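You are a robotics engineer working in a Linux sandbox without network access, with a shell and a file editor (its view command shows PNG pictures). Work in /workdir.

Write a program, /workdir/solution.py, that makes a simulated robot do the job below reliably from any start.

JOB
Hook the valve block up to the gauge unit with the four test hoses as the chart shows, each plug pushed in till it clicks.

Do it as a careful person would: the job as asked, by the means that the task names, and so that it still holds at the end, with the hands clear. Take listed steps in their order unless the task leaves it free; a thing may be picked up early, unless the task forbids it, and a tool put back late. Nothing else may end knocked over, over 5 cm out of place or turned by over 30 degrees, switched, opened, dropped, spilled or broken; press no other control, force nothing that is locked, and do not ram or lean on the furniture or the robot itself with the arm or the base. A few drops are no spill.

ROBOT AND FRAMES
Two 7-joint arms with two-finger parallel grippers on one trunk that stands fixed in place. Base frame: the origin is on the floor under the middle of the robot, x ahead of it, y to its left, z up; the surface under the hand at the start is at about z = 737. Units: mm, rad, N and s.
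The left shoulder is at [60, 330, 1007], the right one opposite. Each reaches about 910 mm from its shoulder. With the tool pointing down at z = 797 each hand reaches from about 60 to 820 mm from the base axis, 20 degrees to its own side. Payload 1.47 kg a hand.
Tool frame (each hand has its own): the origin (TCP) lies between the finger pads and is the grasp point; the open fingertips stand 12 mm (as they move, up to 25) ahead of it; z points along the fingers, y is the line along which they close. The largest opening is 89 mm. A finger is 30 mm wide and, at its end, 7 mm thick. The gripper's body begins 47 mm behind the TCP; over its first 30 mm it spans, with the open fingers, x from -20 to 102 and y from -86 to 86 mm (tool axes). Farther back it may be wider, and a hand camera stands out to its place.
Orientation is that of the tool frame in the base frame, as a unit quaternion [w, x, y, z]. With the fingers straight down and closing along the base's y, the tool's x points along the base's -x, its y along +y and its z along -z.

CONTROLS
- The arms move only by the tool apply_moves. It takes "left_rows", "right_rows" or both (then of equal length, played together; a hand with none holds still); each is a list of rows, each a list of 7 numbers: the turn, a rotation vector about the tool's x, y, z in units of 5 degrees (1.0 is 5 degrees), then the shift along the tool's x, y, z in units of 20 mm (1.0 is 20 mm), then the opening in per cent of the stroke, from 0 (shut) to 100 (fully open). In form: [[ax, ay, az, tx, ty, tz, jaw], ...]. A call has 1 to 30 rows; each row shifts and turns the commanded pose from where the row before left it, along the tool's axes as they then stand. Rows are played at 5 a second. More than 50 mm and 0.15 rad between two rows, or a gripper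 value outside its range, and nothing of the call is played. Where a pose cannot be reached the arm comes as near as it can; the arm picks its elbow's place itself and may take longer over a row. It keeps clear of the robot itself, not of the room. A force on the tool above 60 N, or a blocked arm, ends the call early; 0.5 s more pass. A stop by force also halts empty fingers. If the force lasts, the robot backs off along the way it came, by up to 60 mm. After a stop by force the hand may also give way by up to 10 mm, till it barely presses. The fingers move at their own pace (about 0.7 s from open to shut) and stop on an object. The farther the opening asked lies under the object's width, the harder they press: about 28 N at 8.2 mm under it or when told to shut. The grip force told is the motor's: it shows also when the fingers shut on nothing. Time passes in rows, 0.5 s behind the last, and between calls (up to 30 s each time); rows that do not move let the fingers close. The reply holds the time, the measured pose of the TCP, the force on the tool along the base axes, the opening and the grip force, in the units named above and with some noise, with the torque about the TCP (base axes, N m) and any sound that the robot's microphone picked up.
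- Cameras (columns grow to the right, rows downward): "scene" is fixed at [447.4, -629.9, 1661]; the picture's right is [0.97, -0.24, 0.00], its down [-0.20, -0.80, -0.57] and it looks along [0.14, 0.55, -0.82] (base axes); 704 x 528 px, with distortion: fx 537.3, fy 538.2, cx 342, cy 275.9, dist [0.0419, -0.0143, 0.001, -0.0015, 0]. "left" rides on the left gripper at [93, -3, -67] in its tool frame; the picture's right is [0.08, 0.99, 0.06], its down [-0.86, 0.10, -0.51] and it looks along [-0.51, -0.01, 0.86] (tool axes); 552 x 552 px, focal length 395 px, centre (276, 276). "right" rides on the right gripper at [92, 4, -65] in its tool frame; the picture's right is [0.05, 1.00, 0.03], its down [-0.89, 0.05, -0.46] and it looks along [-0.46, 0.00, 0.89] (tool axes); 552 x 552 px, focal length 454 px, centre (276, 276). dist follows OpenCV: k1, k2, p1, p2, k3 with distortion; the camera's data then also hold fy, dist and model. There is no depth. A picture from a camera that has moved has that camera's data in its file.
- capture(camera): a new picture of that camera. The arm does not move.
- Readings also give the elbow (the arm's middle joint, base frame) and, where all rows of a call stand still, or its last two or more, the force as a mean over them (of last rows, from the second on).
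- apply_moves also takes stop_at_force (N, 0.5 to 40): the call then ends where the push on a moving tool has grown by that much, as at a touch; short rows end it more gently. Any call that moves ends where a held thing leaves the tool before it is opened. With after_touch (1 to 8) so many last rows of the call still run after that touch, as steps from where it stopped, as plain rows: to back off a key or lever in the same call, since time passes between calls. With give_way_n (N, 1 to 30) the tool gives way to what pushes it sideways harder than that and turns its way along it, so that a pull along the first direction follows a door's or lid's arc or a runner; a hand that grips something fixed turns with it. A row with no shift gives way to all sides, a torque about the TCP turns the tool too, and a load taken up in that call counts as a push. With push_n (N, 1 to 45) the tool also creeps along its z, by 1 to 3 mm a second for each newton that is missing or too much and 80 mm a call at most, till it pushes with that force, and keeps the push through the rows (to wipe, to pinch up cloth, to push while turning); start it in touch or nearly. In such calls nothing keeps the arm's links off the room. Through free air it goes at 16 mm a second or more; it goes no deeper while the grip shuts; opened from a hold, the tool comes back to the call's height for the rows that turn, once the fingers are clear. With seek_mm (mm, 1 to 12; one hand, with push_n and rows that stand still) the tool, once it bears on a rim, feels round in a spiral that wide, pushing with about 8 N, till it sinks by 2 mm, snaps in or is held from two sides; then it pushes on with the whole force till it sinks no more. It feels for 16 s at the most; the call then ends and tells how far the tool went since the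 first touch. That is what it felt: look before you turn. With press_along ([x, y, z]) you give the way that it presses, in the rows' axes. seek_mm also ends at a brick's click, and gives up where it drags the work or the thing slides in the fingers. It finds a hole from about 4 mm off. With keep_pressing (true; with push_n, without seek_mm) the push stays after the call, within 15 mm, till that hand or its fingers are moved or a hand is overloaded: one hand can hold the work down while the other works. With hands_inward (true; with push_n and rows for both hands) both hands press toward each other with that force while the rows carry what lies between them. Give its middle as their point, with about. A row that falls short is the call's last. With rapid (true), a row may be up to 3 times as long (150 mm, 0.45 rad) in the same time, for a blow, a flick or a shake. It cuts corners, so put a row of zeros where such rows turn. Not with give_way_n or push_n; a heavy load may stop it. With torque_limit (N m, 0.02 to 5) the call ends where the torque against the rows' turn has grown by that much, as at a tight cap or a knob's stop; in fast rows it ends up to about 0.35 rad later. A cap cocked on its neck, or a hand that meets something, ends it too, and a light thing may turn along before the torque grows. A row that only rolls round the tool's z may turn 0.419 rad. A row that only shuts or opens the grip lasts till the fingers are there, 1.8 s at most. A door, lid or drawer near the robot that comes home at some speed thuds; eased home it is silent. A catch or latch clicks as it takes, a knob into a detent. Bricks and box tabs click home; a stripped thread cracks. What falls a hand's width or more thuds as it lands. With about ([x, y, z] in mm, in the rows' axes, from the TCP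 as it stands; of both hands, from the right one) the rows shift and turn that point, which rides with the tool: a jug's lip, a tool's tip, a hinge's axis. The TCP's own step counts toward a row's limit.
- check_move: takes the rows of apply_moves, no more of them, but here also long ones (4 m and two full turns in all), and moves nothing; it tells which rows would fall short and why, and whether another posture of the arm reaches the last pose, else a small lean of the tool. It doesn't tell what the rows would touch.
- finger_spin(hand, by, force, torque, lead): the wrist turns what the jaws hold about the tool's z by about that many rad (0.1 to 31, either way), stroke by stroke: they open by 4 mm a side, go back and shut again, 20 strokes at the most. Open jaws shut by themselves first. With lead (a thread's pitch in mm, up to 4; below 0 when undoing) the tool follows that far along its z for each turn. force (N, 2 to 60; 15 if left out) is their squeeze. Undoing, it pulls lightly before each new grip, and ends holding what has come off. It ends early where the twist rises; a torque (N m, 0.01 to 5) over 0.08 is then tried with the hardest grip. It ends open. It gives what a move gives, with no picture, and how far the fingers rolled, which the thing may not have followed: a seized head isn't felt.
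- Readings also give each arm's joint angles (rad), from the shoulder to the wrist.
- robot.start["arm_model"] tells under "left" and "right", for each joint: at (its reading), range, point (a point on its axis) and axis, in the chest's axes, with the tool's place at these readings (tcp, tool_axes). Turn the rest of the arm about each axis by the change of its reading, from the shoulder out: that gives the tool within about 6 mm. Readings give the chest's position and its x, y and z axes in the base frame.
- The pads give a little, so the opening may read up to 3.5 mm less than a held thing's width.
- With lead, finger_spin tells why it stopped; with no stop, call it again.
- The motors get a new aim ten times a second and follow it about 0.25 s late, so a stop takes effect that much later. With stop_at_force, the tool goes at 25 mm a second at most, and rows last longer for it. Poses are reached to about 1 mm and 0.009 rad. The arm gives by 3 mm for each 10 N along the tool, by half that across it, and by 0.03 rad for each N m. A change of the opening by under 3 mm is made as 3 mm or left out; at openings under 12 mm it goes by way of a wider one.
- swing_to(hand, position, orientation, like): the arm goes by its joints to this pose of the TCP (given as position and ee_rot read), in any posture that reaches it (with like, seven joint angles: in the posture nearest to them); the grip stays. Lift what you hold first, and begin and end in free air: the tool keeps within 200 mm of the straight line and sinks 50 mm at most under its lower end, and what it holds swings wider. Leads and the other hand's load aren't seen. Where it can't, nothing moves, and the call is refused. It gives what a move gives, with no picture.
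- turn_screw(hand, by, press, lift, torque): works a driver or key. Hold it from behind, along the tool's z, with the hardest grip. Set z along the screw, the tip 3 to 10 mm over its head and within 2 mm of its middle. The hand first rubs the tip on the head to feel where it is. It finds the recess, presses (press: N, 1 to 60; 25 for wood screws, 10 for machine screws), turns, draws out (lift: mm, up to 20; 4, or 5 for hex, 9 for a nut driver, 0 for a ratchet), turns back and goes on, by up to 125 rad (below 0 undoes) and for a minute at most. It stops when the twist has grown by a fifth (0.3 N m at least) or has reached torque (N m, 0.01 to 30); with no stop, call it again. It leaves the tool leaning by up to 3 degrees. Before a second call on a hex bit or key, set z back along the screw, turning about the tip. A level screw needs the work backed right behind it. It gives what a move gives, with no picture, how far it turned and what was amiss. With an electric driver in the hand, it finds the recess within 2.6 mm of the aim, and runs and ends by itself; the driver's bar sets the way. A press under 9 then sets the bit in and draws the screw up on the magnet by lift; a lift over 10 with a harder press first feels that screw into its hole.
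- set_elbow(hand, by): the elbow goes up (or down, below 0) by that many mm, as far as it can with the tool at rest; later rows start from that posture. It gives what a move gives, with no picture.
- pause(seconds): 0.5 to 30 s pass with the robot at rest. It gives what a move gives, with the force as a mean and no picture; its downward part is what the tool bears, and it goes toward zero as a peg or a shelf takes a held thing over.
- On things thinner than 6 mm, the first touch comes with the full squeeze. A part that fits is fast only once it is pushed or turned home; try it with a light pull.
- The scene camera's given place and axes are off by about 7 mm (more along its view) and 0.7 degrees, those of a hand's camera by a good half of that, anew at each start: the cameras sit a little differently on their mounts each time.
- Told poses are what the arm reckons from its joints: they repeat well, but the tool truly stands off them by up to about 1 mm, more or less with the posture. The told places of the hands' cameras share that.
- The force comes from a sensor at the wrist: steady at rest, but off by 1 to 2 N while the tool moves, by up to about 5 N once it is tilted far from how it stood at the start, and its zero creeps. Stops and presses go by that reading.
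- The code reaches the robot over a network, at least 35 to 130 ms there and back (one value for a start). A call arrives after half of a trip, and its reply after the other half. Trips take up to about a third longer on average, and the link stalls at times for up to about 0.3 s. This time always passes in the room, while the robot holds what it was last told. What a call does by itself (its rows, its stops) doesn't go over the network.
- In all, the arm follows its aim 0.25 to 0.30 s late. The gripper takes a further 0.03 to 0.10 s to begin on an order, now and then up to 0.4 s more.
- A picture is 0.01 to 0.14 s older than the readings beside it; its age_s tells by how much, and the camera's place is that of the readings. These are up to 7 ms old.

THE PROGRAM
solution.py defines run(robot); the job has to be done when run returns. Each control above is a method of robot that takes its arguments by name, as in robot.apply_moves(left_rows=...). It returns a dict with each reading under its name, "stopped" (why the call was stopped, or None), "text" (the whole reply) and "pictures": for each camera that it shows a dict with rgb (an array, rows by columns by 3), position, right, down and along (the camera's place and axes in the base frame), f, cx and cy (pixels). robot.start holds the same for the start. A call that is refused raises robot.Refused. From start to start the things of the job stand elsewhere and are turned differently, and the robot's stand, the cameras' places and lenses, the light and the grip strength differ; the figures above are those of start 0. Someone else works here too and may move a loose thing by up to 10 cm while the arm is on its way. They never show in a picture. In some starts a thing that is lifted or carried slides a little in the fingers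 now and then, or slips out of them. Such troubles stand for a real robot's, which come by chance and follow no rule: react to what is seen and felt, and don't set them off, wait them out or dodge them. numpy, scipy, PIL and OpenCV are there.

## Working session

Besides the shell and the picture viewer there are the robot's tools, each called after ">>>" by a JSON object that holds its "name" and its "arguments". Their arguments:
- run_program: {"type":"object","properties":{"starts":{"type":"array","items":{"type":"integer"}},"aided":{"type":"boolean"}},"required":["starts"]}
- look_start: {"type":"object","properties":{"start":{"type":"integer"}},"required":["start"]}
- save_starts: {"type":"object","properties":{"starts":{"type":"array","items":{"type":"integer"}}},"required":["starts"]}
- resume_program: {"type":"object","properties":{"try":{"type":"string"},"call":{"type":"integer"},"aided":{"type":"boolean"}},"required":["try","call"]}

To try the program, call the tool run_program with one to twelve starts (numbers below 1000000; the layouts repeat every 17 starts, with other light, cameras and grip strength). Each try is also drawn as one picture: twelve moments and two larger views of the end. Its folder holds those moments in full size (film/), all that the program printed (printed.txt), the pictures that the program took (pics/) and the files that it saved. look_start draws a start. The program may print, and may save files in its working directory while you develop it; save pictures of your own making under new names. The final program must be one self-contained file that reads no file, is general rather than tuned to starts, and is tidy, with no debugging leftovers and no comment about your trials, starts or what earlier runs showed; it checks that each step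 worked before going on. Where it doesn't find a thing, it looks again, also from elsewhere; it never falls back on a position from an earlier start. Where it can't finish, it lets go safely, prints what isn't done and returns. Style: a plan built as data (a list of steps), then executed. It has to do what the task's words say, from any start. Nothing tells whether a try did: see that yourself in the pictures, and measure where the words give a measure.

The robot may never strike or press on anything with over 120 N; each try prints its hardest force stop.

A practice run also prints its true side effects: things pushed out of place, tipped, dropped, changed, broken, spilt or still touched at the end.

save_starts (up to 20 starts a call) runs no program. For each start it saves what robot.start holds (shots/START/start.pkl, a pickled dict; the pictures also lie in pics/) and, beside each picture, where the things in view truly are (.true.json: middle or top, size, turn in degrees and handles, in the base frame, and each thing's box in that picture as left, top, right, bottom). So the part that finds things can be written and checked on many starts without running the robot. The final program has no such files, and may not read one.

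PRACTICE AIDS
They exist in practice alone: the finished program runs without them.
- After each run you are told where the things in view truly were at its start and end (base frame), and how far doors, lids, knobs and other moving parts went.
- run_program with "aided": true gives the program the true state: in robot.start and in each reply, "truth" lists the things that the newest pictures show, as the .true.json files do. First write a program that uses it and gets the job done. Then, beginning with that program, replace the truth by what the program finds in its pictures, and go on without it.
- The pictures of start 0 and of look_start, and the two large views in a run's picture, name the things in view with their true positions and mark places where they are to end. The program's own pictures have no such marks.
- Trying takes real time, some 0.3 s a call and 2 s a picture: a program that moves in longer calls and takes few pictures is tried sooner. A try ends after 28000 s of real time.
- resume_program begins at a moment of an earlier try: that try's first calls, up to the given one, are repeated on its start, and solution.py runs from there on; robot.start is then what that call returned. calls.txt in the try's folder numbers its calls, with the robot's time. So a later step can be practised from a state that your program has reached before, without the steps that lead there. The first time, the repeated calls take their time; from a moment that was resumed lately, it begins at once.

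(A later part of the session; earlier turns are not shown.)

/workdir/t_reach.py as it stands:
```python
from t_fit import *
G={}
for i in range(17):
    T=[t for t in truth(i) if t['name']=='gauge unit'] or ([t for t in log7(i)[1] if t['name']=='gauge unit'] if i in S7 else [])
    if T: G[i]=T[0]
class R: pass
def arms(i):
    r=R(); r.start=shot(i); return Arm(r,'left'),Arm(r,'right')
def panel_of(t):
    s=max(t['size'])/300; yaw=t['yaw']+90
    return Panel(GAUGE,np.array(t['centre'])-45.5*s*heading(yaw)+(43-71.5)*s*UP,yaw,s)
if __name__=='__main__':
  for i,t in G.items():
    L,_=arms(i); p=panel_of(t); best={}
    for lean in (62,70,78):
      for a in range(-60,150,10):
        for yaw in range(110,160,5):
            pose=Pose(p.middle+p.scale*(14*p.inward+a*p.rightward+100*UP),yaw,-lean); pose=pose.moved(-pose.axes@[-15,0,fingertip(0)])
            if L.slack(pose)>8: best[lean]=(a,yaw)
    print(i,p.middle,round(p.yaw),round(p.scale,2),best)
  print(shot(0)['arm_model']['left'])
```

```bash
cd /workdir && cat src/i_job.py
```

```text
# ---------------------------------------------------------------- handling

FIT_FORCE, MOST_FORCE = 11.0, 46.0
SIDEWAYS_GIVE, SAG = 0.27, 0.12
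BRACE_FORCE = 45.0


class Job(Workplace):
    """The steps of the job."""

    def __init__(self, robot):
        super().__init__(robot)
        self.tried = []

    def choose_grip(self, arm, grips, bench_map, clutter):
        """The cheapest grip that keeps the hand off the units and that the arm can reach."""
        def cost(grip):
            repeats = sum(np.linalg.norm(grip.point - old.point) < 12 and angle_between(grip.pose.axes, old.pose.axes) < 12
                          for old in self.tried)
            return grip.cost + 0.6 * crowding(grip, bench_map, clutter) + 30 * repeats

        boxes, checks, clutter = self.obstacles(), 0, clutter.astype(np.float32)
        for grip in sorted(grips, key=cost):
            way = [grip.above(height) for height in (0, 25, 50, 80)]
            if arm.slack(grip.pose) < 12 or arm.side * grip.pose.yaw < -35 or clearance(boxes, way, grip.opening) < 3:
                continue
            top = self.raised(way[-1])
            if not self.clear([way[-1], top], grip.opening, 3.0):
                continue
            if arm.can_follow(top, way[-1], grip.pose):
                return grip
            checks += 1
            if checks == 12:
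                break
        raise StepFailed("there is no room to take the plug")

    def find_grip(self, colour, kind):
        """Finds a loose plug and a grip on it; where no plug shows, a grip on its hose."""
        arm, maps = self.arms[kind], []
        if self.gauge_lost:
            self.find_gauge()
        for overview in self.overviews(kind):
            maps.append(overview)
            for guess in self.own_plugs(overview, colour, kind, SURE_PLUG if len(maps) == 1 else LIKELY_PLUG)[:2]:
                seen = self.examine(arm, guess)
                if self.gauge_lost:
                    raise StepFailed("the gauge unit has moved")
                if seen:
                    plug, bench_map = seen
                    self.loose[colour, kind] = plug
                    tail = (SLEEVE / 2 + FERRULE) * self.scale
                    hose = bench_map.trace(colour, plug.middle - tail * plug.axis, -plug.axis)
                    grips = [*plug_grips(arm, plug, self.bench, self.scale), *hose_grips(arm, hose, tail, self.bench, self.scale)]
                    return plug, self.choose_grip(arm, grips, bench_map, bench_map.clutter(plug, hose)), maps[0]
        raise StepFailed(f"no loose {colour} plug was found")

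    def take(self, arm, plug, grip):
        """Closes the fingers on a grip and lifts; returns where the plug should sit in the tool's axes."""
        self.tried.append(grip)
        arm.opening = grip.opening
        arm.go(self.raised(grip.above(80)), grip.above(80), grip.above(22))
        arm.move(grip.above(-5), step=2.5, stop_at_force=4.0)
        short = arm.read("position")[2] - grip.pose.place[2]
        size = 2 * self.scale * (HOSE_RADIUS if grip.on_hose else PLUG_RADIUS)
        if short > 7 or not max(size - 3.5, 0.8) < arm.grip(0.0) < size + 3.5:
            self.let_go(arm, grip.opening)
            raise StepFailed("the fingers did not close on it")
        held = held_by(plug, arm.measured())
        arm.go(lifted(arm.pose, 30 if grip.on_hose else 70), step=20.0)
        return Plug(plug.colour, held.middle * [1, 0, 1], unit(held.axis * [1, 0, 1]))

    def let_go(self, arm, opening):
        arm.grip(opening)
        arm.go(lifted(arm.pose, 80), step=25.0)

    def carry(self, arm, goal):
        """Carries what is held low over the bench, turning it where there is room."""
        front = min(panel.middle[0] for panel in self.panels.values()) - 190
        start, ways = arm.pose, []
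        for share in (0.5, 0.0, 1.0):
            via = start.place + share * (goal.place - start.place)
            via[0] = min(via[0], front)
            before, after = replace(start, place=via), replace(goal, place=via)
            ways += [[after, goal], [before, goal], [before, after, goal]]
        ways = [[goal], *ways, [self.raised(start), self.raised(goal), goal]]
        margin = min(8.0, clearance(self.obstacles(), [start, goal], 15) - 1)
        for way in ways:
            if self.clear([start, *way], 15, margin):
                return arm.go(*way, step=20.0)
        raise StepFailed("there is no clear way to carry the plug")

    def free_place(self, arm, key, plug, grip, overview):
        """The hand's pose for laying a plug down in the open, turned so that it can be taken well."""
        panel, boxes, anchor = self.panels[key[1]], self.obstacles(), self.other_end(*key)
        hose = overview.trace(plug.colour, plug.middle - 22 * plug.axis, -plug.axis)
        room = ndimage.distance_transform_edt(overview.plain & ~overview.clutter(plug, hose[:10])).astype(np.float32)
        spare = HOSE_LENGTH * self.scale - max(grip.behind, 0) - 50
        places = []
        for back, outward, facing in itertools.product(range(90, 351, 20), range(-80, 201, 20), (40, 65, 90, 115, 140)):
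            spot = np.append(panel.middle[:2] + [-back, arm.side * outward], grip.point[2])
            turn = 0.0 if grip.on_hose else wrap(arm.side * facing - yaw_of(plug.axis))
            end = dragged(plug.middle, grip.point, spot, grip.behind) if grip.on_hose else spot
            if not -15 < arm.side * (grip.pose.yaw + turn) < 295 or (key[1] == BLOCK and outward > 140):
                continue
            body = end + np.outer([-15, 0, 15], heading(yaw_of(plug.axis) + turn))
            cost = (4 * max(0, 32 - overview.at(room, body).min()) + 2 * max(0, 20 - overview.at(room, spot))
                    + 2 * max(0, 100 - min(box.distance(end) for box in boxes))
                    + 0.15 * np.linalg.norm(spot - grip.point) + 0.2 * abs(turn) + 2 * max(0, 30 - np.linalg.norm(end - plug.middle)))
            cost += 0.6 * max(0, (plug.middle - end) @ plug.axis - 20) * (not grip.on_hose)
            if anchor is not None:
                cost += 1.5 * max(0, np.linalg.norm(spot - anchor) - spare)
            places.append((cost, spot, grip.pose.yaw + turn))
        for _, spot, yaw in sorted(places, key=lambda place: place[0]):
            pose = pinch_pose(spot, spot[2] - self.bench, yaw, grip.pose.pitch, 0, grip.opening)
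            if arm.slack(pose) > 20 and clearance(boxes, [pose, pose.moved(50 * UP), pose.moved(100 * UP)], grip.opening) > 15:
                return pose
        raise StepFailed("there is no free place for the plug")

    def check_hold(self, arm):
        if arm.read("width") < PLUG_RADIUS * self.scale:
            raise StepFailed("the plug slipped out of the fingers")

    def lay_down(self, arm, pose, grip):
        if not grip.on_hose:
            self.check_hold(arm)
        self.carry(arm, pose.moved(UP * (30 if grip.on_hose else 45)))
        arm.go(pose.moved(18 * UP))
        arm.move(pose.moved(-6 * UP), step=3.0, stop_at_force=4.0)
        self.let_go(arm, 30.0)

    def in_hand(self, arm, view, held):
        """Measures the held plug anew, in the tool's axes."""
        self.check_hold(arm)
        now = arm.measured()
        return held_by(fit_rims(view, carried(held, now), self.scale, (1.0, 1.0, 2.0, 1.0, 8.0)), now)

    def port_pose(self, panel, port, held, gap):
        """The pose that lines the held plug up with a port, its tip `gap` mm in front of it."""
        pitch = np.degrees(np.arctan2(held.axis[2], -held.axis[0]))
        pose = Pose(panel.port(port) - gap * panel.inward, panel.yaw, pitch)
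        return pose.moved(-pose.axes @ (held.middle + TIP * self.scale * held.axis))

    def sits_well(self, panel, port, held):
        """Whether the plug, held like this, can be pushed home without the hand meeting the unit."""
        home = self.port_pose(panel, port, held, -NIPPLE * self.scale)
        firm = held.middle[2] < fingertip(15) and held.middle[0] > -14
        return held.score > 0.5 and firm and 4 < home.pitch < 26 and clearance(unit_boxes(panel), [home], 15) > 2.5

    def brace_poses(self, port, busy):
        """Poses with the left fingertips on the gauge unit's top, clear of the other hand, nearest the port first."""
        arm, panel = self.arms[BLOCK], self.panels[GAUGE]
        other = cKDTree(np.concatenate([pose.place + hand_points(30) @ pose.axes.T for pose in busy]))
        hand, case, options = hand_points(0)[::4], unit_boxes(panel)[0], []
        for aside, depth in itertools.product(range(-130, 111, 10), (20, 40, 60)):
            spot = panel.middle + self.scale * (depth * panel.inward + aside * panel.rightward + 100 * UP)
            offset, here = abs((spot - panel.port(port)) @ panel.rightward), []
            for yaw, lean in itertools.product(range(85, 150, 10), (50, 62, 70)):
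                pose = Pose(spot, yaw, -lean)
                pose = pose.moved(-pose.axes @ [-15, 0, fingertip(0)])
                if offset < 170 and arm.slack(pose) > 8:
                    points = pose.place + hand @ pose.axes.T
                    gap = other.query(points, distance_upper_bound=50)[0].min()
                    if gap > 18 and case.distance(points[hand[:, 2] < -45]).min() > 10:
                        here.append((max(offset, 15) - min(gap, 30) - 0.3 * min(arm.slack(pose), 30), pose))
            options += sorted(here, key=lambda option: option[0])[:1]
        return [pose for _, pose in sorted(options, key=lambda option: option[0])]

    @contextlib.contextmanager
    def braced(self, kind, port, busy):
        """Holds the loose gauge unit against the push: the left hand presses on its top and draws back a little."""
        if kind != GAUGE:
            yield
            return
        arm = self.arms[BLOCK]
        arm.opening = 0.0
        ways = ([self.raised(pose.moved(-90 * pose.axes[:, 2])), pose.moved(14 * UP), pose]
                for pose in self.brace_poses(port, busy))
        way = next((way for way in ways if arm.can_follow(*way)), None)
        if way is None:
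            raise StepFailed("the left hand can't reach the gauge unit")
        back = unit(arm.shoulder - way[-1].place)
        down = unit((back[2] + 0.08) * back * [1, 1, 0] - UP)
        arm.go(*way[:2])
        # With its elbow out to the side the stretched arm is stiffer against the press.
        arm.set_elbow(max(arm.read("elbow")[2] - 60, arm.shoulder[2]))
        try:
            if not arm.shift(-28 * UP, step=3.0, stop_at_force=5.0):
                raise StepFailed("the left hand did not meet the gauge unit")
            arm.shift(19 * down, step=8.0)
            arm.move(arm.pose, push_n=BRACE_FORCE, press_along=(down @ arm.pose.axes).tolist(), keep_pressing=True)
            self.robot.pause(seconds=1.0)
            yield
        finally:
            arm.shift(-70 * down, step=18.0)
            arm.pose = arm.measured()
            arm.move(way[0], way[0])
            arm.pose = arm.measured()
            self.park(arm)

    def push(self, arm, inward, zero, start, reach):
        """Pushes on in short steps and yields sideways, so that the plug doesn't jam; returns the depth.

        It ends at the click, `reach` mm past `start`, or where the force is too high for the depth.
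        The depth counts from the other hand, which follows the unit that it holds.
        """
        start = start - arm.other_hand()
        for _ in range(30):
            force = arm.read("force") - zero
            push, depth = -float(force @ inward), float((arm.read("position") - arm.other_hand() - start) @ inward)
            if arm.clicked or depth > reach or push > (FIT_FORCE if depth < 3.0 else MOST_FORCE):
                break
            arm.shift(2.8 * (inward + SAG * (push > 1.5) * UP) + SIDEWAYS_GIVE * (force + push * inward), step=10.0)
        arm.move(arm.measured())
        return depth

    def enter_port(self, arm, kind, port, held):
        """Aims the plug at the port by sight and pushes it in as far as the fingers' hold allows.

        Returns the plug as it then lies, or None where it did not find its way in.
        """
        for right, up in ((0, 0), (0, 1.5), (0, -1.5), (1.5, 0), (-1.5, 0), (0, 3), (0, -3)):
            view = arm.look()
            held, panel = self.in_hand(arm, view, held), sighted(view, self.panels[kind])
            if not self.sits_well(panel, port, held):
                break
            mouth = self.port_pose(panel, port, held, 0.0).moved(right * panel.rightward + up * UP)
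            arm.settle_at(mouth.moved(-9 * panel.inward), mouth.moved(-2.5 * panel.inward))
            arm.clicked = False
            if self.push(arm, panel.inward, arm.read("force"), mouth.place, NIPPLE * self.scale + 4) > 3.0 or arm.clicked:
                self.entered.add((held.colour, kind))
                return carried(held if arm.clicked else self.in_hand(arm, arm.look(), held), arm.measured())
            arm.go(mouth.moved(-10 * panel.inward), mouth.moved(-12 * panel.inward + 15 * UP))
        return None

    def shoulder_pose(self, panel, plug, pitch):
        """The pose with the fingertips on either side of the hose, just behind a plug's sleeve."""
        pose = Pose(plug.middle - (SLEEVE / 2 * self.scale + 3) * panel.inward - 2.5 * UP, panel.yaw, pitch)
        return pose.moved(-pose.axes @ [-15, 0, fingertip(7)])

    def push_by_shoulder(self, arm, panel, behind):
        """Pushes a plug that is part way in from behind its sleeve, where the fingers can't slide on it.

        Where the gauge unit gives way to a slow push, a brisk one lets the unit's own weight hold against it.
        """
        arm.grip(21.0)
        arm.go(behind, step=12.0)
        zero, arm.clicked = arm.read("force"), False
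        arm.grip(2 * HOSE_RADIUS * self.scale + 2.5)
        reach = NIPPLE * self.scale + 6
        if self.push(arm, panel.inward, zero, behind.place - 3 * panel.inward, reach) > reach and panel.kind == GAUGE:
            self.gauge_lost = True
            for stride in (24.0, 30.0):
                if not arm.clicked:
                    arm.shift(-11 * panel.inward, step=11.0)
                    arm.move(*(arm.pose.moved(length * (panel.inward + 0.04 * UP)) for length in (stride, 2 * stride, 20)), step=45.0)
                    arm.move(arm.measured())

    def leave_port(self, arm, key):
        if arm.clicked:
            self.seated.add(key)
        arm.grip(28.0)
        arm.go(arm.pose.moved(20 * UP - 15 * self.panels[key[1]].inward), step=15.0)

    def insert(self, arm, kind, port, held):
        """Plugs in what is held. Returns False, with the plug still in hand, if it has to be taken anew."""
        outlook = self.port_pose(self.panels[kind], min(max(port, 1), 2) if kind == GAUGE else port, held, 45.0)
        self.carry(arm, outlook.moved((85 if kind == GAUGE else 45) * UP))
        view = arm.look()
        held = self.in_hand(arm, view, held)
        if kind == GAUGE:
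            self.follow_gauge(view)
        panel = self.panels[kind]
        if (kind == GAUGE and self.gauge_lost) or not self.sits_well(panel, port, held):
            return False
        ready = self.port_pose(panel, port, held, 12.0)
        arm.go(ready.moved(25 * UP - 25 * panel.inward), ready.moved(15 * UP), step=25.0)
        with self.braced(kind, port, [arm.pose, ready.moved(28 * panel.inward)]):
            plug = self.enter_port(arm, kind, port, held)
            if plug is None:
                return False
            if not arm.clicked:
                self.push_by_shoulder(arm, panel, self.shoulder_pose(panel, plug, arm.pose.pitch))
            self.leave_port(arm, (held.colour, kind))
        arm.go(arm.pose.moved(50 * UP - 40 * panel.inward))
        return True

    def finish(self, arm, kind, port, plug):
        """Pushes home a plug that was left part way in."""
        panel = self.panels[kind]
        behind = self.shoulder_pose(panel, plug, PLUG_PITCH)
        arm.opening = 21.0
        arm.go(self.raised(behind), behind.moved(25 * UP))
        with self.braced(kind, port, [arm.pose, behind.moved(35 * panel.inward)]):
            self.push_by_shoulder(arm, panel, behind)
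            self.leave_port(arm, (plug.colour, kind))
        arm.go(arm.pose.moved(50 * UP - 40 * panel.inward))

    def connect(self, colour, kind, port):
        """Brings one end of a hose to its port, laying it down first where it can't be taken well."""
        arm, key = self.arms[kind], (colour, kind)
        for _ in range(4):
            plug = self.inspect(kind).get(colour) if key in self.entered else None
            if plug:
                self.finish(arm, kind, port, plug)
            else:
                plug, grip, overview = self.find_grip(colour, kind)
                held = self.take(arm, plug, grip)
                if not (grip.direct and self.insert(arm, kind, port, held)):
                    self.lay_down(arm, self.free_place(arm, key, plug, grip, overview), grip)
            if key in self.seated:
                return
        raise StepFailed("the plug did not go in")

    def clear_hands(self):
        """Sets down what a hand still holds and brings both hands to their rests."""
        for arm in self.arms.values():
            if arm.opening == 0 and arm.read("width") > 1:
                arm.shift(UP * (self.bench + 22 - arm.pose.place[2]), step=5.0, stop_at_force=4.0)
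            if arm.opening < 28:
                arm.grip(28.0)
            self.park(arm)
```

```bash
cd /workdir && cat src/f_arm.py src/g_grips.py src/h_workplace.py
```

```text
# ---------------------------------------------------------------- arms

class Arm:
    """One arm with its hand camera. `pose` is the pose that it was last told to take."""

    def __init__(self, robot, name):
        self.robot, self.name, self.side = robot, name, SIDE_OF[name]
        self.reading = robot.start
        self.pose = self.measured()
        self.opening = STROKE
        self.mount = np.zeros(6)
        self.rest_posture = None
        self.clicked = False
        view = View(robot.start["pictures"][name])
        self.eye = (view.origin - self.pose.place) @ self.pose.axes
        self.gaze = view.axes[:, 2] @ self.pose.axes
        shoulder = np.array(robot.start["arm_model"][name]["point"][0])
        self.shoulder = robot.start["chest position"] + shoulder @ np.array(robot.start["chest axes"])

    def read(self, what):
        return np.array(self.reading[f"{self.name}_{what}"], float)

    def other_hand(self):
        return np.array(self.reading["right_position" if self.name == "left" else "left_position"], float)

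    def wrist_yaw(self, yaw):
        """The same direction, counted the way round that this wrist can turn."""
        return self.side * ((self.side * yaw + 55.0) % 360.0 - 55.0)

    def measured(self):
        axes = Rotation.from_quat(np.roll(self.read("ee_rot"), -1)).as_matrix()
        yaw, roll, pitch = Rotation.from_matrix(axes @ tool_axes(0)).as_euler("ZXY", degrees=True)
        return Pose(self.read("position"), self.wrist_yaw(yaw), -pitch, roll)

    def rows(self, path, step, turn=8.0):
        poses = [self.pose] + poses_along([self.pose, *path], step, turn)
        return [[*map(float, Rotation.from_matrix(a.axes.T @ b.axes).as_rotvec(degrees=True) / 5),
                 *map(float, (b.place - a.place) @ a.axes / 20), float(100 * self.opening / STROKE)]
                for a, b in zip(poses, poses[1:])]

    def play(self, rows, **options):
        """Plays rows and returns why they were stopped, or None."""
        for first in range(0, len(rows), 30):
            self.reading = self.robot.apply_moves(**{f"{self.name}_rows": rows[first:first + 30]}, **options)
            self.clicked |= any(sound in str(self.reading.get("heard")) for sound in ("snap", "click"))
            if self.reading["stopped"]:
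                self.pose = self.measured()
                return self.reading["stopped"]
        return None

    def move(self, *path, step=40.0, **options):
        rows = self.rows(path, step)
        self.pose = path[-1]
        return self.play(rows, **options)

    def go(self, *path, step=40.0):
        """Moves through free air and comes to rest."""
        stopped = self.move(*path, path[-1], step=step)
        if stopped and self.opening > 0 and np.linalg.norm(self.read("force")) < 8 and "left the tool" in stopped:
            stopped = self.move(*path, path[-1], step=step)
        now = self.measured()
        if np.linalg.norm(now.place - path[-1].place) > 6 or angle_between(now.axes, path[-1].axes) > 3:
            self.pose = now
            raise StepFailed(f"the {self.name} hand fell short of its aim ({stopped})")

    def shift(self, by, step=2.0, **options):
        return self.move(self.pose.moved(by), step=step, **options)

    def settle_at(self, before, pose):
        """Comes up to a pose in a straight line and takes out the joints' play across that line."""
        self.go(before, pose, step=15.0)
        way, miss = unit(pose.place - before.place), pose.place - self.read("position")
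        miss -= (miss @ way) * way
        if np.linalg.norm(miss) > 0.5:
            self.shift(0.8 * miss)

    def grip(self, opening):
        self.opening = opening
        self.move(self.pose, self.pose, self.pose)
        return float(self.read("width"))

    def set_elbow(self, height):
        self.reading = self.robot.set_elbow(hand=self.name, by=float(height - self.read("elbow")[2]))

    def slack(self, pose):
        """How much farther the arm could stretch at a pose."""
        tool = pose.axes[:, 2]
        span = pose.place - 247.0 * tool - self.shoulder
        return 648.0 - np.hypot(span @ tool, np.linalg.norm(np.cross(span, tool)) - 76.0)

    def can_follow(self, *path):
        rows = self.rows(path, 120.0, 30.0)[:30]
        return "would fall short:" not in self.robot.check_move(**{f"{self.name}_rows": rows})["text"]

    def viewpoint(self, target, distance, yaw, pitch, roll=0.0):
        """The pose from which the camera looks at a target; yaw and roll count toward this arm's side."""
        pose = Pose(target, self.side * yaw, pitch, self.side * roll)
        pose = pose.moved(-pose.axes @ (self.eye + distance * self.gaze))
        while self.slack(pose) < 25:
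            pose = pose.moved(10 * unit((self.shoulder - pose.place) * [1, 1, 0]))
        return pose

    def look(self):
        """A picture, with the mask of the hand's own fingers as `fingers`."""
        view = View(self.robot.capture(camera=self.name)["pictures"][self.name], self.mount)
        now = self.measured()
        view.fingers = cover(view, now.place + hand_parts(float(self.read("width")))[:-2] @ now.axes.T, 6)
        return view

    def rest(self, pose):
        """Goes to its resting pose, in the posture that it first had there."""
        self.move(pose)
        posture = self.read("joint angles")
        if self.rest_posture is None:
            self.rest_posture = posture
        if np.abs(posture - self.rest_posture).max() > 0.5 or np.linalg.norm(self.read("position") - pose.place) > 6:
            orientation = np.roll(Rotation.from_matrix(pose.axes).as_quat(), 1)
            self.reading = self.robot.swing_to(hand=self.name, position=pose.place.tolist(),
                                               orientation=orientation.tolist(), like=self.rest_posture.tolist())
            self.pose = self.measured()


# ---------------------------------------------------------------- grips

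PLUG_PITCH = 9.0


@dataclass
class Grip:
    """A way to take a plug or its hose. Only a `direct` grip serves to push the plug in."""
    pose: Pose
    opening: float
    point: np.ndarray
    behind: float
    direct: bool
    cost: float

    @property
    def on_hose(self):
        return self.behind > SLEEVE

    def above(self, height):
        return lifted(self.pose, height)


def lifted(pose, height):
    """A pose drawn up and, if the hand is rolled, a little toward the side that it leans to."""
    return pose.moved(height * unit(UP - tool_axes(pose.yaw, 0, pose.roll)[:, 2]))


def held_by(plug, pose):
    """A plug's pose in the tool's axes."""
    return replace(plug, middle=(plug.middle - pose.place) @ pose.axes, axis=plug.axis @ pose.axes)


def carried(held, pose):
    """A held plug's pose in the base frame."""
    return replace(held, middle=pose.place + pose.axes @ held.middle, axis=pose.axes @ held.axis)


def pinch_pose(point, height, yaw, pitch, roll, opening, overlap=None):
    """The pose with the fingers on either side of a point and their lowest corner `height` below it."""
    corner = np.array([15.0 if pitch >= 0 else -15.0, 0.0, fingertip(opening)])
    if overlap is None:
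        overlap = np.sign(corner[0]) * min(15.0, 0.5 * height / max(np.tan(np.radians(abs(pitch))), 0.01))
    depth = (height - (opening / 2 + 7) * abs(np.sin(np.radians(roll)))) / np.cos(np.radians(roll))
    place = point - overlap * heading(yaw) + depth * tool_axes(yaw, 0, roll)[:, 2]
    return Pose(place - tool_axes(yaw, pitch, roll) @ corner, yaw, pitch, roll)


def plug_grips(arm, plug, bench, scale):
    """Grips on a plug: the direct ones, and others that only serve to lay it somewhere better."""
    radius, yaw = PLUG_RADIUS * scale, yaw_of(plug.axis)
    height = np.clip(plug.middle[2] - bench, radius, radius + 4)
    for spare, tightness in ((13.0, 0.0), (6.5, 8.0)):
        opening = 2 * radius + spare
        if -35 < arm.side * arm.wrist_yaw(yaw) < 215:
            pose = pinch_pose(plug.middle, height, arm.wrist_yaw(yaw), PLUG_PITCH, 0, opening, 31 - SLEEVE / 2 * scale)
            yield Grip(pose, opening, plug.middle, 0.0, True, tightness)
    for behind, flip, skew, pitch, roll in itertools.product(
            (0.0, 8.0, -16.0), (0, 180), (0, -20, 20, -40, 40), (0, 14, -14, 28), (0, -10, 10, -18, 18, -25, 25)):
        point = plug.middle - behind * scale * plug.axis
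        opening = 2 * radius + 8 + 24 * abs(np.sin(np.radians(skew)))
        if (opening / 2 + 7) * abs(np.sin(np.radians(roll))) < radius + 1.5:
            pose = pinch_pose(point, height, arm.wrist_yaw(yaw + flip + skew), pitch, roll, opening)
            cost = 45 + 0.6 * abs(behind) + 0.02 * flip + 0.8 * abs(skew) + 0.3 * abs(pitch) + 0.07 * roll ** 2
            yield Grip(pose, opening, point, behind, False, cost)


def hose_grips(arm, hose, first, bench, scale):
    """Grips along a traced hose that begins `first` mm behind its plug, to pull the plug into the open."""
    for number in range(2, len(hose) - 2, 3):
        point = np.append(hose[number, :2], bench + HOSE_RADIUS * scale)
        yaw, behind = yaw_of(hose[number - 2] - hose[number + 2]), first + 5.0 * number
        for flip, pitch in itertools.product((0, 180), (0, 12)):
            pose = pinch_pose(point, HOSE_RADIUS * scale, arm.wrist_yaw(yaw + flip), pitch, 0, 18.0)
            yield Grip(pose, 18.0, point, behind, False, 85 + 0.15 * behind + 0.02 * flip + pitch)


def crowding(grip, bench_map, clutter):
    """The area of other hoses that lies under or between the fingers."""
    tips = grip.pose.place + grip.pose.axes[:, 2] * fingertip(grip.opening)
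    patch = plane_grid(tips, heading(grip.pose.yaw), heading(grip.pose.yaw + 90), 16, grip.opening / 2 + 8, 2.0)
    return 4.0 * bench_map.at(clutter, patch).sum()


def dragged(end, start, goal, length):
    """Where the end of a hose comes to lie when a point `length` from it is pulled from start to goal."""
    for point in np.linspace(start, goal, 16):
        gap = np.linalg.norm(end - point)
        if gap > length:
            end = point + (end - point) * length / gap
    return end


def burial(panel, port, point):
    """How likely the hose from a port is to come to lie over a point on the bench (0 to 1)."""
    offset = point - panel.port(port)
    depth = max(-offset @ panel.inward, 0.0)
    return float(np.exp(-0.5 * (offset @ panel.rightward / (28 + 0.2 * depth)) ** 2 - (depth / 220) ** 2))


# ---------------------------------------------------------------- the workplace

class Workplace:
    """What has been seen of the bench, and the moves that keep clear of what stands on it.

    A hose end is named (colour, unit). It is `entered` while it may be in its port, `seated` once it has clicked.
    """

    def __init__(self, robot):
        self.robot = robot
        self.arms = {kind: Arm(robot, HAND_OF[kind]) for kind in (BLOCK, GAUGE)}
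        self.start_height = min(arm.pose.place[2] for arm in self.arms.values())
        self.panels, self.labels, self.wiring, self.loose = {}, {}, {}, {}
        self.entered, self.seated = set(), set()
        self.edge, self.gauge_lost = None, False

    @property
    def scale(self):
        return float(np.mean([panel.scale for panel in self.panels.values()])) if self.panels else 1.0

    @property
    def bench(self):
        return float(np.mean([panel.bench for panel in self.panels.values()]))

    def unit_boxes(self):
        """The two units and the plugs that sit in them."""
        boxes = [box for panel in self.panels.values() for box in unit_boxes(panel)]
        for colour, kind in self.entered:
            panel = self.panels[kind]
            boxes.append(Box(panel.port(self.wiring[colour, kind]), panel.yaw,
                             self.scale * np.array([-45, -8, -8]), self.scale * np.array([0, 8, 8])))
        return boxes

    def obstacles(self):
        """The units, the chart behind them and the furniture beyond the bench's right edge."""
        back = max(panel.middle[0] for panel in self.panels.values()) + 125
        boxes = [Box(np.array([back, 0, self.bench]), 0.0, np.array([0, -500, 0]), np.array([200, 300, 500]))]
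        if self.edge:
            boxes.append(Box(*self.edge, np.array([-500, -500, 0]), np.array([500, -8, 165])))
        return self.unit_boxes() + boxes

    def clear(self, path, opening, margin=8.0):
        return clearance(self.obstacles(), poses_along(path, 15.0, 8.0), opening) > margin

    def raised(self, pose):
        """The pose lifted until all of the hand is above the units."""
        lowest = (pose.place + hand_points(30) @ pose.axes.T)[:, 2].min()
        return pose.moved(UP * max(0.0, self.bench + 190 - lowest)) if self.panels else pose

    def travel(self, arm, goal):
        """Moves the empty hand, wide open: straight if that is clear, else over everything."""
        if arm.opening < STROKE:
            arm.go(self.raised(arm.pose))
            arm.opening = STROKE
        if self.panels and not self.clear([arm.pose, goal], arm.opening, 15.0):
            arm.go(self.raised(arm.pose), self.raised(goal), goal)
        else:
            arm.go(goal)

    def park(self, arm):
        rest = Pose(np.array([420.0, arm.shoulder[1], self.start_height]), 90.0 * arm.side)
        if np.linalg.norm(arm.pose.place - rest.place) > 5:
            arm.move(self.raised(arm.pose))
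            arm.opening = STROKE
            arm.rest(rest)

    def call(self, kind):
        """The arm that serves a unit, with the other one out of its way."""
        self.park(self.arms[GAUGE if kind == BLOCK else BLOCK])
        return self.arms[kind]

    def front_views(self, kind):
        """Pictures toward a unit's face, or toward its side of the bench, from one place after another."""
        arm = self.call(kind)
        x, y = self.panels[kind].middle[:2] if kind in self.panels else (730.0, 150.0 * arm.side)
        for back, outward, pitch in ((270, 0, 30), (290, 120, 30), (290, -120, 30), (350, 0, 35), (230, 50, 25)):
            goal = Pose(np.array([x - back, y + outward * arm.side, arm.shoulder[2] - 45.0]), 4.0 * arm.side, pitch)
            self.travel(arm, goal)
            yield arm.look()

    def search_unit(self, kind):
        """Looks along the bench until it sees all four ports of a unit."""
        for view in self.front_views(kind):
            panel = panel_by_labels(view, self.panels[kind]) if self.gauge_lost else find_panel(view, kind, self.scale)
            if panel:
                return view, panel
        raise StepFailed(f"the {kind} was not found")

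    def measure_unit(self, kind):
        """Measures a unit from several sides, which also tells how the camera sits on its hand."""
        arm = self.arms[kind]
        view, panel = self.search_unit(kind)
        sightings = [(view, track_panel(view, panel)[1])]
        self.labels[kind] = label_glyphs(view, panel)
        for distance, *angles in ((250, 12, 30, 0), (290, 40, 28, 0), (300, 70, 5, -42), (290, 15, 6, 0), (390, 20, 18, 0)):
            arm.go(arm.viewpoint(panel.middle + 20 * UP, distance, *angles))
            view = arm.look()
            tracked, seen = track_panel(view, panel, 20.0)
            if len(seen) >= 6:
                sightings.append((view, seen))
                panel = tracked
        panel, mount, error = calibrate(panel, sightings)
        if len(sightings) < 4 or error > 2.0:
            raise StepFailed(f"the views of the {kind} do not agree")
        self.panels[kind], arm.mount = panel, mount

    def follow_gauge(self, view):
        """The gauge unit stands loose, so its place is measured anew from its ports."""
        panel, seen = track_panel(view, self.panels[GAUGE], 14.0, (30.0, 0.1, 2.0))
        self.gauge_lost = len(seen) < 2
        if not self.gauge_lost:
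            self.panels[GAUGE] = panel

    def watch_gauge(self, view):
        """Checks in a view from above that the gauge unit's yellow top is still where it was."""
        panel = self.panels[GAUGE]
        top = plane_grid(panel.middle + panel.scale * (42 * panel.inward + 100 * UP),
                         panel.scale * panel.rightward, panel.scale * panel.inward, 144, 36, 4.0)
        shown = view.shows(top, 2) & (view.sample(top, view.fingers) < 0.01)
        if shown.sum() > 150 and is_yellow(view.sample(top))[shown].mean() < 0.85:
            self.gauge_lost = True

    def find_gauge(self):
        view, self.panels[GAUGE] = self.search_unit(GAUGE)
        self.follow_gauge(view)
        if self.gauge_lost:
            raise StepFailed("the gauge unit's ports were not found")

    def read_chart(self):
        arm = self.call(GAUGE)
        middle = np.mean([panel.middle for panel in self.panels.values()], axis=0)
        for back, aside, up, pitch in ((200, -20, 315, 50), (230, -70, 350, 45), (230, 40, 330, 52), (170, -20, 290, 55)):
            self.travel(arm, Pose(middle + [-back, aside, up], -4.0, pitch))
            chart = find_chart(arm.look())
            self.wiring = chart and match_chart(chart, self.labels)
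            if self.wiring:
                return
        raise StepFailed("the chart could not be read")

    def bench_map(self, arm, middle, half_size):
        view = arm.look()
        self.watch_gauge(view)
        hidden = view.fingers | cover(view, [box.corners() for box in self.unit_boxes()], 1)
        return BenchMap(view, hidden, np.append(middle[:2], self.bench + PLUG_RADIUS * self.scale), half_size, self.scale)

    def overview(self, arm, middle, distance=470.0, pitch=-20.0):
        """The map of the bench about a point, seen from high above."""
        middle = np.append(middle[:2], self.bench)
        self.travel(arm, self.raised(arm.viewpoint(middle, distance, 90.0, pitch)))
        return self.bench_map(arm, middle, (0.66 * distance,) * 2)

    def overviews(self, kind):
        """Maps of a unit's side of the bench, from one place after another."""
        arm = self.call(kind)
        for back, outward, pitch in ((160, 80, -20), (70, 130, -12), (320, 60, -20), (150, -100, -24), (240, 170, -12)):
            yield self.overview(arm, self.panels[kind].middle + [-back, outward * arm.side, 0], pitch=pitch)

    def survey_hoses(self, kind):
        """Notes where the loose plugs on a unit's side lie, and where the bench ends."""
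        wanted = {(colour, kind) for colour in COLOURS}
        for bench_map in itertools.islice(self.overviews(kind), 3):
            if kind == GAUGE and not self.edge:
                self.edge = bench_map.right_edge(self.panels[GAUGE].port(3)[1] - 60)
            for key in sorted(wanted):
                plugs = self.own_plugs(bench_map, *key, SURE_PLUG)
                if plugs:
                    self.loose[key] = plugs[0]
                    wanted.remove(key)
            if not wanted and (self.edge or kind == BLOCK):
                return

    def other_end(self, colour, kind):
        """Where the hose's other plug sits or was last seen, or None."""
        other = GAUGE if kind == BLOCK else BLOCK
        if (colour, other) in self.entered:
            return self.panels[other].port(self.wiring[colour, other]) - 22 * self.panels[other].inward
        return self.loose[colour, other].middle if (colour, other) in self.loose else None

    def own_plugs(self, bench_map, colour, kind, least):
        """The plugs in a map that may be the end of a hose that belongs to a unit, likeliest first."""
        side = self.arms[kind].side
        sure = [plug for each in COLOURS for plug in bench_map.plugs(each) if plug.score > SURE_PLUG]
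        plugs = [plug for plug in bench_map.plugs(colour) if plug.score > SURE_PLUG
                 or plug.score > least and all(np.linalg.norm(plug.middle - other.middle) > 25 for other in sure)]
        other = GAUGE if kind == BLOCK else BLOCK
        if (colour, other) in self.entered:
            return plugs
        if len(plugs) > 1 and plugs[1].score > SURE_PLUG:
            self.loose[colour, other], own = sorted(plugs[:2], key=lambda plug: side * plug.middle[1])
            return [own]
        border = (self.panels[BLOCK].port(3)[1] + self.panels[GAUGE].port(0)[1]) / 2
        end = self.other_end(colour, kind)
        return [plug for plug in plugs if (side * (plug.middle[1] - border) > 0 if end is None
                                           else np.linalg.norm(plug.middle - end) > 60)]

    def examine(self, arm, guess):
        """Looks at a plug from close above; returns it with the map, or None where it is no plug."""
        bench_map = self.overview(arm, guess.middle, 300.0, -24.0)
        for plug in bench_map.plugs(guess.colour):
            if plug.score > LIKELY_PLUG and np.linalg.norm(plug.middle - guess.middle) < (130 if plug.score > SURE_PLUG else 15):
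                fitted = fit_sleeve(bench_map.view, plug, self.scale, (1.5, 1.5, 0.5, 4, 1))
                if plug.score > SURE_PLUG or fitted.score > 0.7:
                    return fitted, bench_map
        return None

    def inspect(self, kind):
        """Returns the plugs that show in a unit's ports, by colour; an end whose port is empty counts as loose again."""
        arm, found = self.call(kind), {}
        unseen = {colour for colour in COLOURS if (colour, kind) in self.entered}
        for yaw, pitch in ((10, -8), (60, -12), (90, -20)):
            if not unseen:
                break
            if kind == GAUGE and self.gauge_lost:
                self.find_gauge()
            panel = self.panels[kind]
            self.travel(arm, self.raised(arm.viewpoint(panel.middle + (30 - 1.3 * yaw) * panel.inward, 380, yaw, pitch)))
            view = arm.look()
            self.watch_gauge(view)
            for colour in sorted(unseen):
                place = panel.port(self.wiring[colour, kind]) - (TIP - NIPPLE) * self.scale * panel.inward
                plug = fit_sleeve(view, Plug(colour, place, panel.inward), self.scale, (4, 2.5, 0.5, 2, 1))
                if plug.score > 0.55:
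                    found[colour] = plug
                    unseen.remove(colour)
        for view in itertools.islice(self.front_views(kind), 2 if unseen else 0):
            rings = measure_marks(view, self.panels[kind], 6.0)
            out = {(colour, kind) for colour in unseen if self.wiring[colour, kind] in rings}
            self.entered -= out
            self.seated -= out
        return found
```

```bash
cd /workdir && cat src/j_plan.py src/z_debug.py x_gauge.py t_brace2.py; cat src/d_shapes.py
```

```text
# ---------------------------------------------------------------- plan

@dataclass
class Step:
    """A method of Job with its arguments. The plan ends where a vital step has failed at every try."""
    action: str
    arguments: tuple = ()
    tries: int = 2
    vital: bool = False


SURVEY = [Step("measure_unit", (BLOCK,), vital=True), Step("measure_unit", (GAUGE,), vital=True),
          Step("read_chart", vital=True), Step("survey_hoses", (GAUGE,)), Step("survey_hoses", (BLOCK,))]
INSPECTION = [Step("inspect", (GAUGE,)), Step("inspect", (BLOCK,)), Step("clear_hands")]
ROUNDS = 3


def plan_connections(job):
    """The connections still to be made, in an order that lays few hoses over plugs yet to be taken."""
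    steps = []
    for kind in (BLOCK, GAUGE):
        def buried(order):
            return sum(burial(job.panels[kind], job.wiring[first, kind], job.loose[later, kind].middle)
                       for first, later in itertools.combinations(order, 2) if (later, kind) in job.loose)

        colours = [colour for colour in COLOURS if (colour, kind) not in job.seated]
        steps += [Step("connect", (colour, kind, job.wiring[colour, kind]), tries=3)
                  for colour in min(itertools.permutations(colours), key=buried)]
    return steps


def execute(job, plan):
    """Carries out the steps in turn; returns False if a vital one could not be done."""
    troubles = (StepFailed, job.robot.Refused)
    for step in plan:
        for _ in range(step.tries):
            try:
                getattr(job, step.action)(*step.arguments)
                break
            except troubles as trouble:
                print(f"{step.action}{step.arguments}: {trouble}")
                with contextlib.suppress(*troubles):
                    job.clear_hands()
        else:
            if step.vital:
                return False
    return True


def run(robot):
    job = Job(robot)
    wanted = set(itertools.product(COLOURS, (BLOCK, GAUGE)))
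    if execute(job, SURVEY):
        for _ in range(ROUNDS):
            if job.seated != wanted:
                execute(job, plan_connections(job) + INSPECTION)
    for colour, kind in sorted(wanted - job.seated):
        print(f"Not done: the {colour} hose is not plugged into the {kind}.")
    if job.seated == wanted:
        print("All eight plugs have clicked into the ports that the chart shows.")


# ---- development wrapper
import pickle, time, traceback
np.set_printoptions(suppress=True, precision=1, linewidth=200)
_LOG = []; _TR = open("trace.txt", "w"); _N = [0, 0.0]
def _t(*a):
    print(*a, file=_TR); _TR.flush()
def _fmt(x):
    if isinstance(x, Plug): return f"Plug({x.colour} {x.middle} ax{np.round(x.axis*100)} s{x.score:.2f})"
    if isinstance(x, Pose): return f"Pose({x.place} {x.angles})"
    if isinstance(x, Grip): return f"Grip({_fmt(x.pose)} w{x.opening:.0f} b{x.behind:.0f} {'DIRECT' if x.direct else 'RELAY'} c{x.cost:.0f})"
    if isinstance(x, Panel): return f"Panel({x.middle} y{x.yaw:.1f} s{x.scale:.3f})"
    if isinstance(x, (View, BenchMap, Workplace)): return f"#{getattr(getattr(x,'view',x),'n','')}"
    if isinstance(x, Arm): return x.name
    if isinstance(x, dict): return str(list(x))[:60]
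    if isinstance(x, (tuple, list)): return "(" + " ".join(_fmt(y) for y in x[:5]) + ")"
    if isinstance(x, float): return f"{x:.2f}"
    return str(x)[:70]
def _wrap(owner, name, args=False):
    f = owner[name] if isinstance(owner, dict) else getattr(owner, name, None)
    if f is None: return
    def g(*a, **k):
        if args: _t(f"[{_N[0]}] >> {name}", _fmt(a))
        try: r = f(*a, **k)
        except Exception as e:
            _t(f"[{_N[0]}] !! {name}", repr(e)[:200]); raise
        if r is not None: _t(f"[{_N[0]}] == {name}", _fmt(r))
        return r
    if isinstance(owner, dict): owner[name] = g
    else: setattr(owner, name, g)
for _n in ("calibrate", "sighted"): _wrap(globals(), _n)
for _n in ("examine", "choose_grip", "take", "in_hand", "sits_well", "free_place", "brace_poses", "enter_port", "push", "insert", "sight_port", "is_seated", "follow_gauge"): _wrap(Job, _n)
for _n in ("connect", "lay_down", "find_gauge", "finish", "push_by_shoulder", "inspect", "free_hose"): _wrap(Job, _n, True)
_wrap(BenchMap, "right_edge")
_look = Arm.look
def _look2(self):
    v = _look(self); v.n = _N[0]; _LOG.append(dict(n=_N[0], hand=self.name, mount=self.mount.copy(), pic=self.robot.pic, reading={k: x for k, x in self.reading.items() if k not in ("pictures", "truth")}, truth=self.robot.truth)); return v
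Arm.look = _look2
_FITS = []
def _logfit(f):
    def g(view, guess, scale, spread):
        r = f(view, guess, scale, spread); _FITS.append((f.__name__, view.n, vars(guess), scale, spread, vars(r)))
        if spread[0] == 4: _t(f"[{_N[0]}] == seated?", _fmt(r), r.middle - guess.middle)
        return r
    return g
fit_rims = _logfit(fit_rims); fit_sleeve = _logfit(fit_sleeve)
class _Proxy:
    def __init__(s, r): s._r = r; s.start = r.start; s.Refused = r.Refused
    def __getattr__(s, name):
        def call(**k):
            if _N[1] > globals().get("_CAP", 900): raise RuntimeError("dev time cap")
            r = getattr(s._r, name)(**k); _N[0] += 1
            if name == "capture":
                s.pic = r["pictures"][k["camera"]]; s.truth = r.get("truth"); _t(f"  {_N[0]} pic {k['camera']}")
            elif name == "check_move": _t(f"  {_N[0]} check", r["text"][:150])
            else:
                h = k.get("hand") or ("right" if "right_rows" in k else "left"); _N[1] = r["time_s"]
                odd = [l[:110] for l in r["text"].split("\n") if not l.startswith(("left_", "right_", "chest", "time_s")) and "joints allow" not in l and not l.startswith("stops so far")]
                _t(f"  {_N[0]} t{r['time_s']:.0f} {name[:5]} {h[0]} n{len(k.get(h + '_rows', []))} {r[h + '_position']} F{r[h + '_force']} w{r[h + '_width']} e{r[h + '_elbow'][2]:.0f} q{np.array(r[h + '_joint angles'])}", *odd, *([f"L{r['left_position']}{r['left_force']}"] if h == "right" and r["left_force"][2] > 8 else []))
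            return r
        return call
_JOB = []; _init = Job.__init__
def _init2(self, robot): _init(self, robot); _JOB.append(self)
Job.__init__ = _init2
_run = run
def run(robot):
    t = time.time(); p = _Proxy(robot)
    try: _run(p)
    except Exception: print("DEV CAP" if _N[1] > globals().get("_CAP", 900) else traceback.format_exc()[-600:])
    j = _JOB[0]
    for e in _LOG: e["pic"] = dict(e["pic"], rgb=cv2.imencode(".png", e["pic"]["rgb"])[1])
    pickle.dump(dict(log=_LOG, fits=_FITS, panels={k: vars(v) for k, v in j.panels.items()}, edge=j.edge), open("log.pkl", "wb"))
    print(f"real {time.time() - t:.0f}s cpu {time.process_time():.0f}s")
import builtins
def print(*a, **k):
    if k.get("file") or not (str(a[0]).startswith("Not done") and "_plan" in globals()): builtins.print(*a, **k)

_CAP = 330
_plan = plan_connections
def plan_connections(job): return [s for s in _plan(job) if s.arguments[1] == GAUGE and s.arguments[2] in (0, 3)]
ROUNDS = 1
from t_reach import *
exec(''.join(open(f'src/{n}.py').read() for n in ['h_workplace','i_job']))
held=Plug('red',np.array([-6.,0,22.]),np.array([-np.cos(.157),0,np.sin(.157)]))
for i,t in G.items():
    r=R(); r.start=shot(i); J=Job(r); panel=J.panels[GAUGE]=panel_of(t); out=[]; t0=time.time()
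    for port in range(4):
        ready=J.port_pose(panel,port,held,12.); P=J.brace_poses(port,[ready.moved(15*UP),ready.moved(28*panel.inward)])
        if not P: out.append('NONE'); continue
        p=P[0]; tip=p.place+p.axes@[-15,0,fingertip(0)]-panel.middle
        out.append(f"a{tip@panel.rightward/panel.scale:.0f} d{tip@panel.inward/panel.scale:.0f} {p.yaw},{p.pitch} n{len(P)}")
    print(i,' | '.join(out),round((time.time()-t0)/4,1))
# ---------------------------------------------------------------- shapes of the hands and the units

@dataclass
class Pose:
    """A pose of the TCP; see tool_axes for its angles."""
    place: np.ndarray
    yaw: float = 0.0
    pitch: float = 0.0
    roll: float = 0.0

    @property
    def angles(self):
        return np.array([self.yaw, self.pitch, self.roll])

    @property
    def axes(self):
        return tool_axes(self.yaw, self.pitch, self.roll)

    def moved(self, shift):
        return replace(self, place=self.place + shift)


def poses_along(path, step, turn):
    """The poses after the first along a path, at most `step` mm and `turn` degrees apart."""
    poses = []
    for a, b in zip(path, path[1:]):
        count = max(1, np.ceil(np.linalg.norm(b.place - a.place) / step), np.ceil(np.abs(b.angles - a.angles).sum() / turn))
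        poses += [Pose(a.place + share * (b.place - a.place), *(a.angles + share * (b.angles - a.angles)))
                  for share in np.arange(1, count + 1) / count]
    return poses


def fingertip(opening):
    """How far the fingertips stand ahead of the TCP; the linkage draws them back as it opens."""
    return np.sqrt(55.0 ** 2 - (opening / 2 - 8.9) ** 2) - 30.0


def hand_parts(opening):
    """Convex parts of a hand in tool axes, each given by two facing rectangles of corners."""
    def rectangle(xs, ys, z):
        return [(x, y, z) for x in xs for y in ys]

    def box(xs, ys, zs):
        return rectangle(xs, ys, zs[0]) + rectangle(xs, ys, zs[1])

    inner, tip, knuckle = opening / 2, fingertip(opening), 56 + 0.34 * opening
    finger = [box((-15, 15), (inner, inner + 7), (tip, tip - 11)),
              box((-16, 16), (inner, inner + 13), (tip - 11, tip - 40)),
              box((-16, 16), (inner, inner + 18), (tip - 40, -47)),
              rectangle((-6, 6), (inner + 8, inner + 19), tip - 44) + rectangle((-6, 6), (40, knuckle), -48),
              rectangle((-6, 6), (40, knuckle), -48) + rectangle((-6, 6), (40, 54), -75)]
    body = [rectangle((-21, 29), (-53, 53), -47) + rectangle((-37, 37), (-47, 47), -158),
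            box((-57, -30), (-17, 17), (-87, -123)),
            box((-38, 38), (-38, 45), (-158, -290)),
            [(x, y, z) for x, z in ((99, -68), (75, -82), (112, -90), (88, -104)) for y in (-15, 15)],
            [(x, y, z) for x, z in ((80, -87), (85, -96), (34, -120), (37, -131)) for y in (-6, 6)]]
    finger = np.array(finger, float)
    return np.concatenate([finger, finger * [1, -1, 1], np.array(body, float)])


@functools.lru_cache(maxsize=None)
def hand_points(opening, spacing=9.0):
    """Points on the surface of a hand, in tool axes."""
    points = []
    for part in hand_parts(opening):
        corners = part.reshape(2, 2, 2, 3)
        sizes = [np.linalg.norm(np.diff(corners, axis=axis), axis=-1).max() for axis in range(3)]
        shares = [np.linspace([1, 0], [0, 1], int(np.ceil(size / spacing)) + 1) for size in sizes]
        solid = np.einsum("ai,bj,ck,ijkd->abcd", *shares, corners)
        skin = np.ones(solid.shape[:3], bool)
        skin[1:-1, 1:-1, 1:-1] = False
        points.append(solid[skin])
    return np.concatenate(points)


@dataclass
class Box:
    """An upright box; `low` and `high` are its bounds (inward, leftward, up) from `origin`."""
    origin: np.ndarray
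    yaw: float
    low: np.ndarray
    high: np.ndarray

    @property
    def axes(self):
        return np.array([heading(self.yaw), heading(self.yaw + 90), UP]).T

    def corners(self):
        return self.origin + np.array(list(itertools.product(*zip(self.low, self.high)))) @ self.axes.T

    def distance(self, points):
        local = (points - self.origin) @ self.axes
        outside = np.maximum(self.low - local, local - self.high)
        return np.linalg.norm(np.maximum(outside, 0), axis=-1) + np.minimum(outside.max(-1), 0)


UNIT_BOXES = {BLOCK: [((0, -100, 0), (92, 100, 74)), ((17, -100, 74), (75, 100, 124))],
              GAUGE: [((0, -150, 0), (85, 150, 143)), ((-6, -142, 75), (0, 142, 141))]}


def unit_boxes(panel):
    foot = np.append(panel.middle[:2], panel.bench)
    return [Box(foot, panel.yaw, panel.scale * np.array(low), panel.scale * np.array(high))
            for low, high in UNIT_BOXES[panel.kind]]


def clearance(boxes, poses, opening):
    """The least distance between the boxes and a hand at any of the poses."""
    points = np.concatenate([pose.place + hand_points(round(opening)) @ pose.axes.T for pose in poses])
    return min(box.distance(points).min() for box in boxes)


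def cover(view, solids, margin):
    """The pixels that convex solids, each given by its corners, take up in a picture."""
    mask = np.zeros(view.rgb.shape[:2], np.uint8)
    for corners in solids:
        edges = np.concatenate([np.linspace(a, b, 12) for a, b in itertools.combinations(corners, 2)])
        edges = edges[(edges - view.origin) @ view.axes[:, 2] > 15]
        if len(edges):
            cv2.fillConvexPoly(mask, cv2.convexHull(np.round(view.project(edges)).astype(np.int32)), 1)
    return cv2.dilate(mask, np.ones((2 * margin + 1,) * 2, np.uint8)) > 0
```

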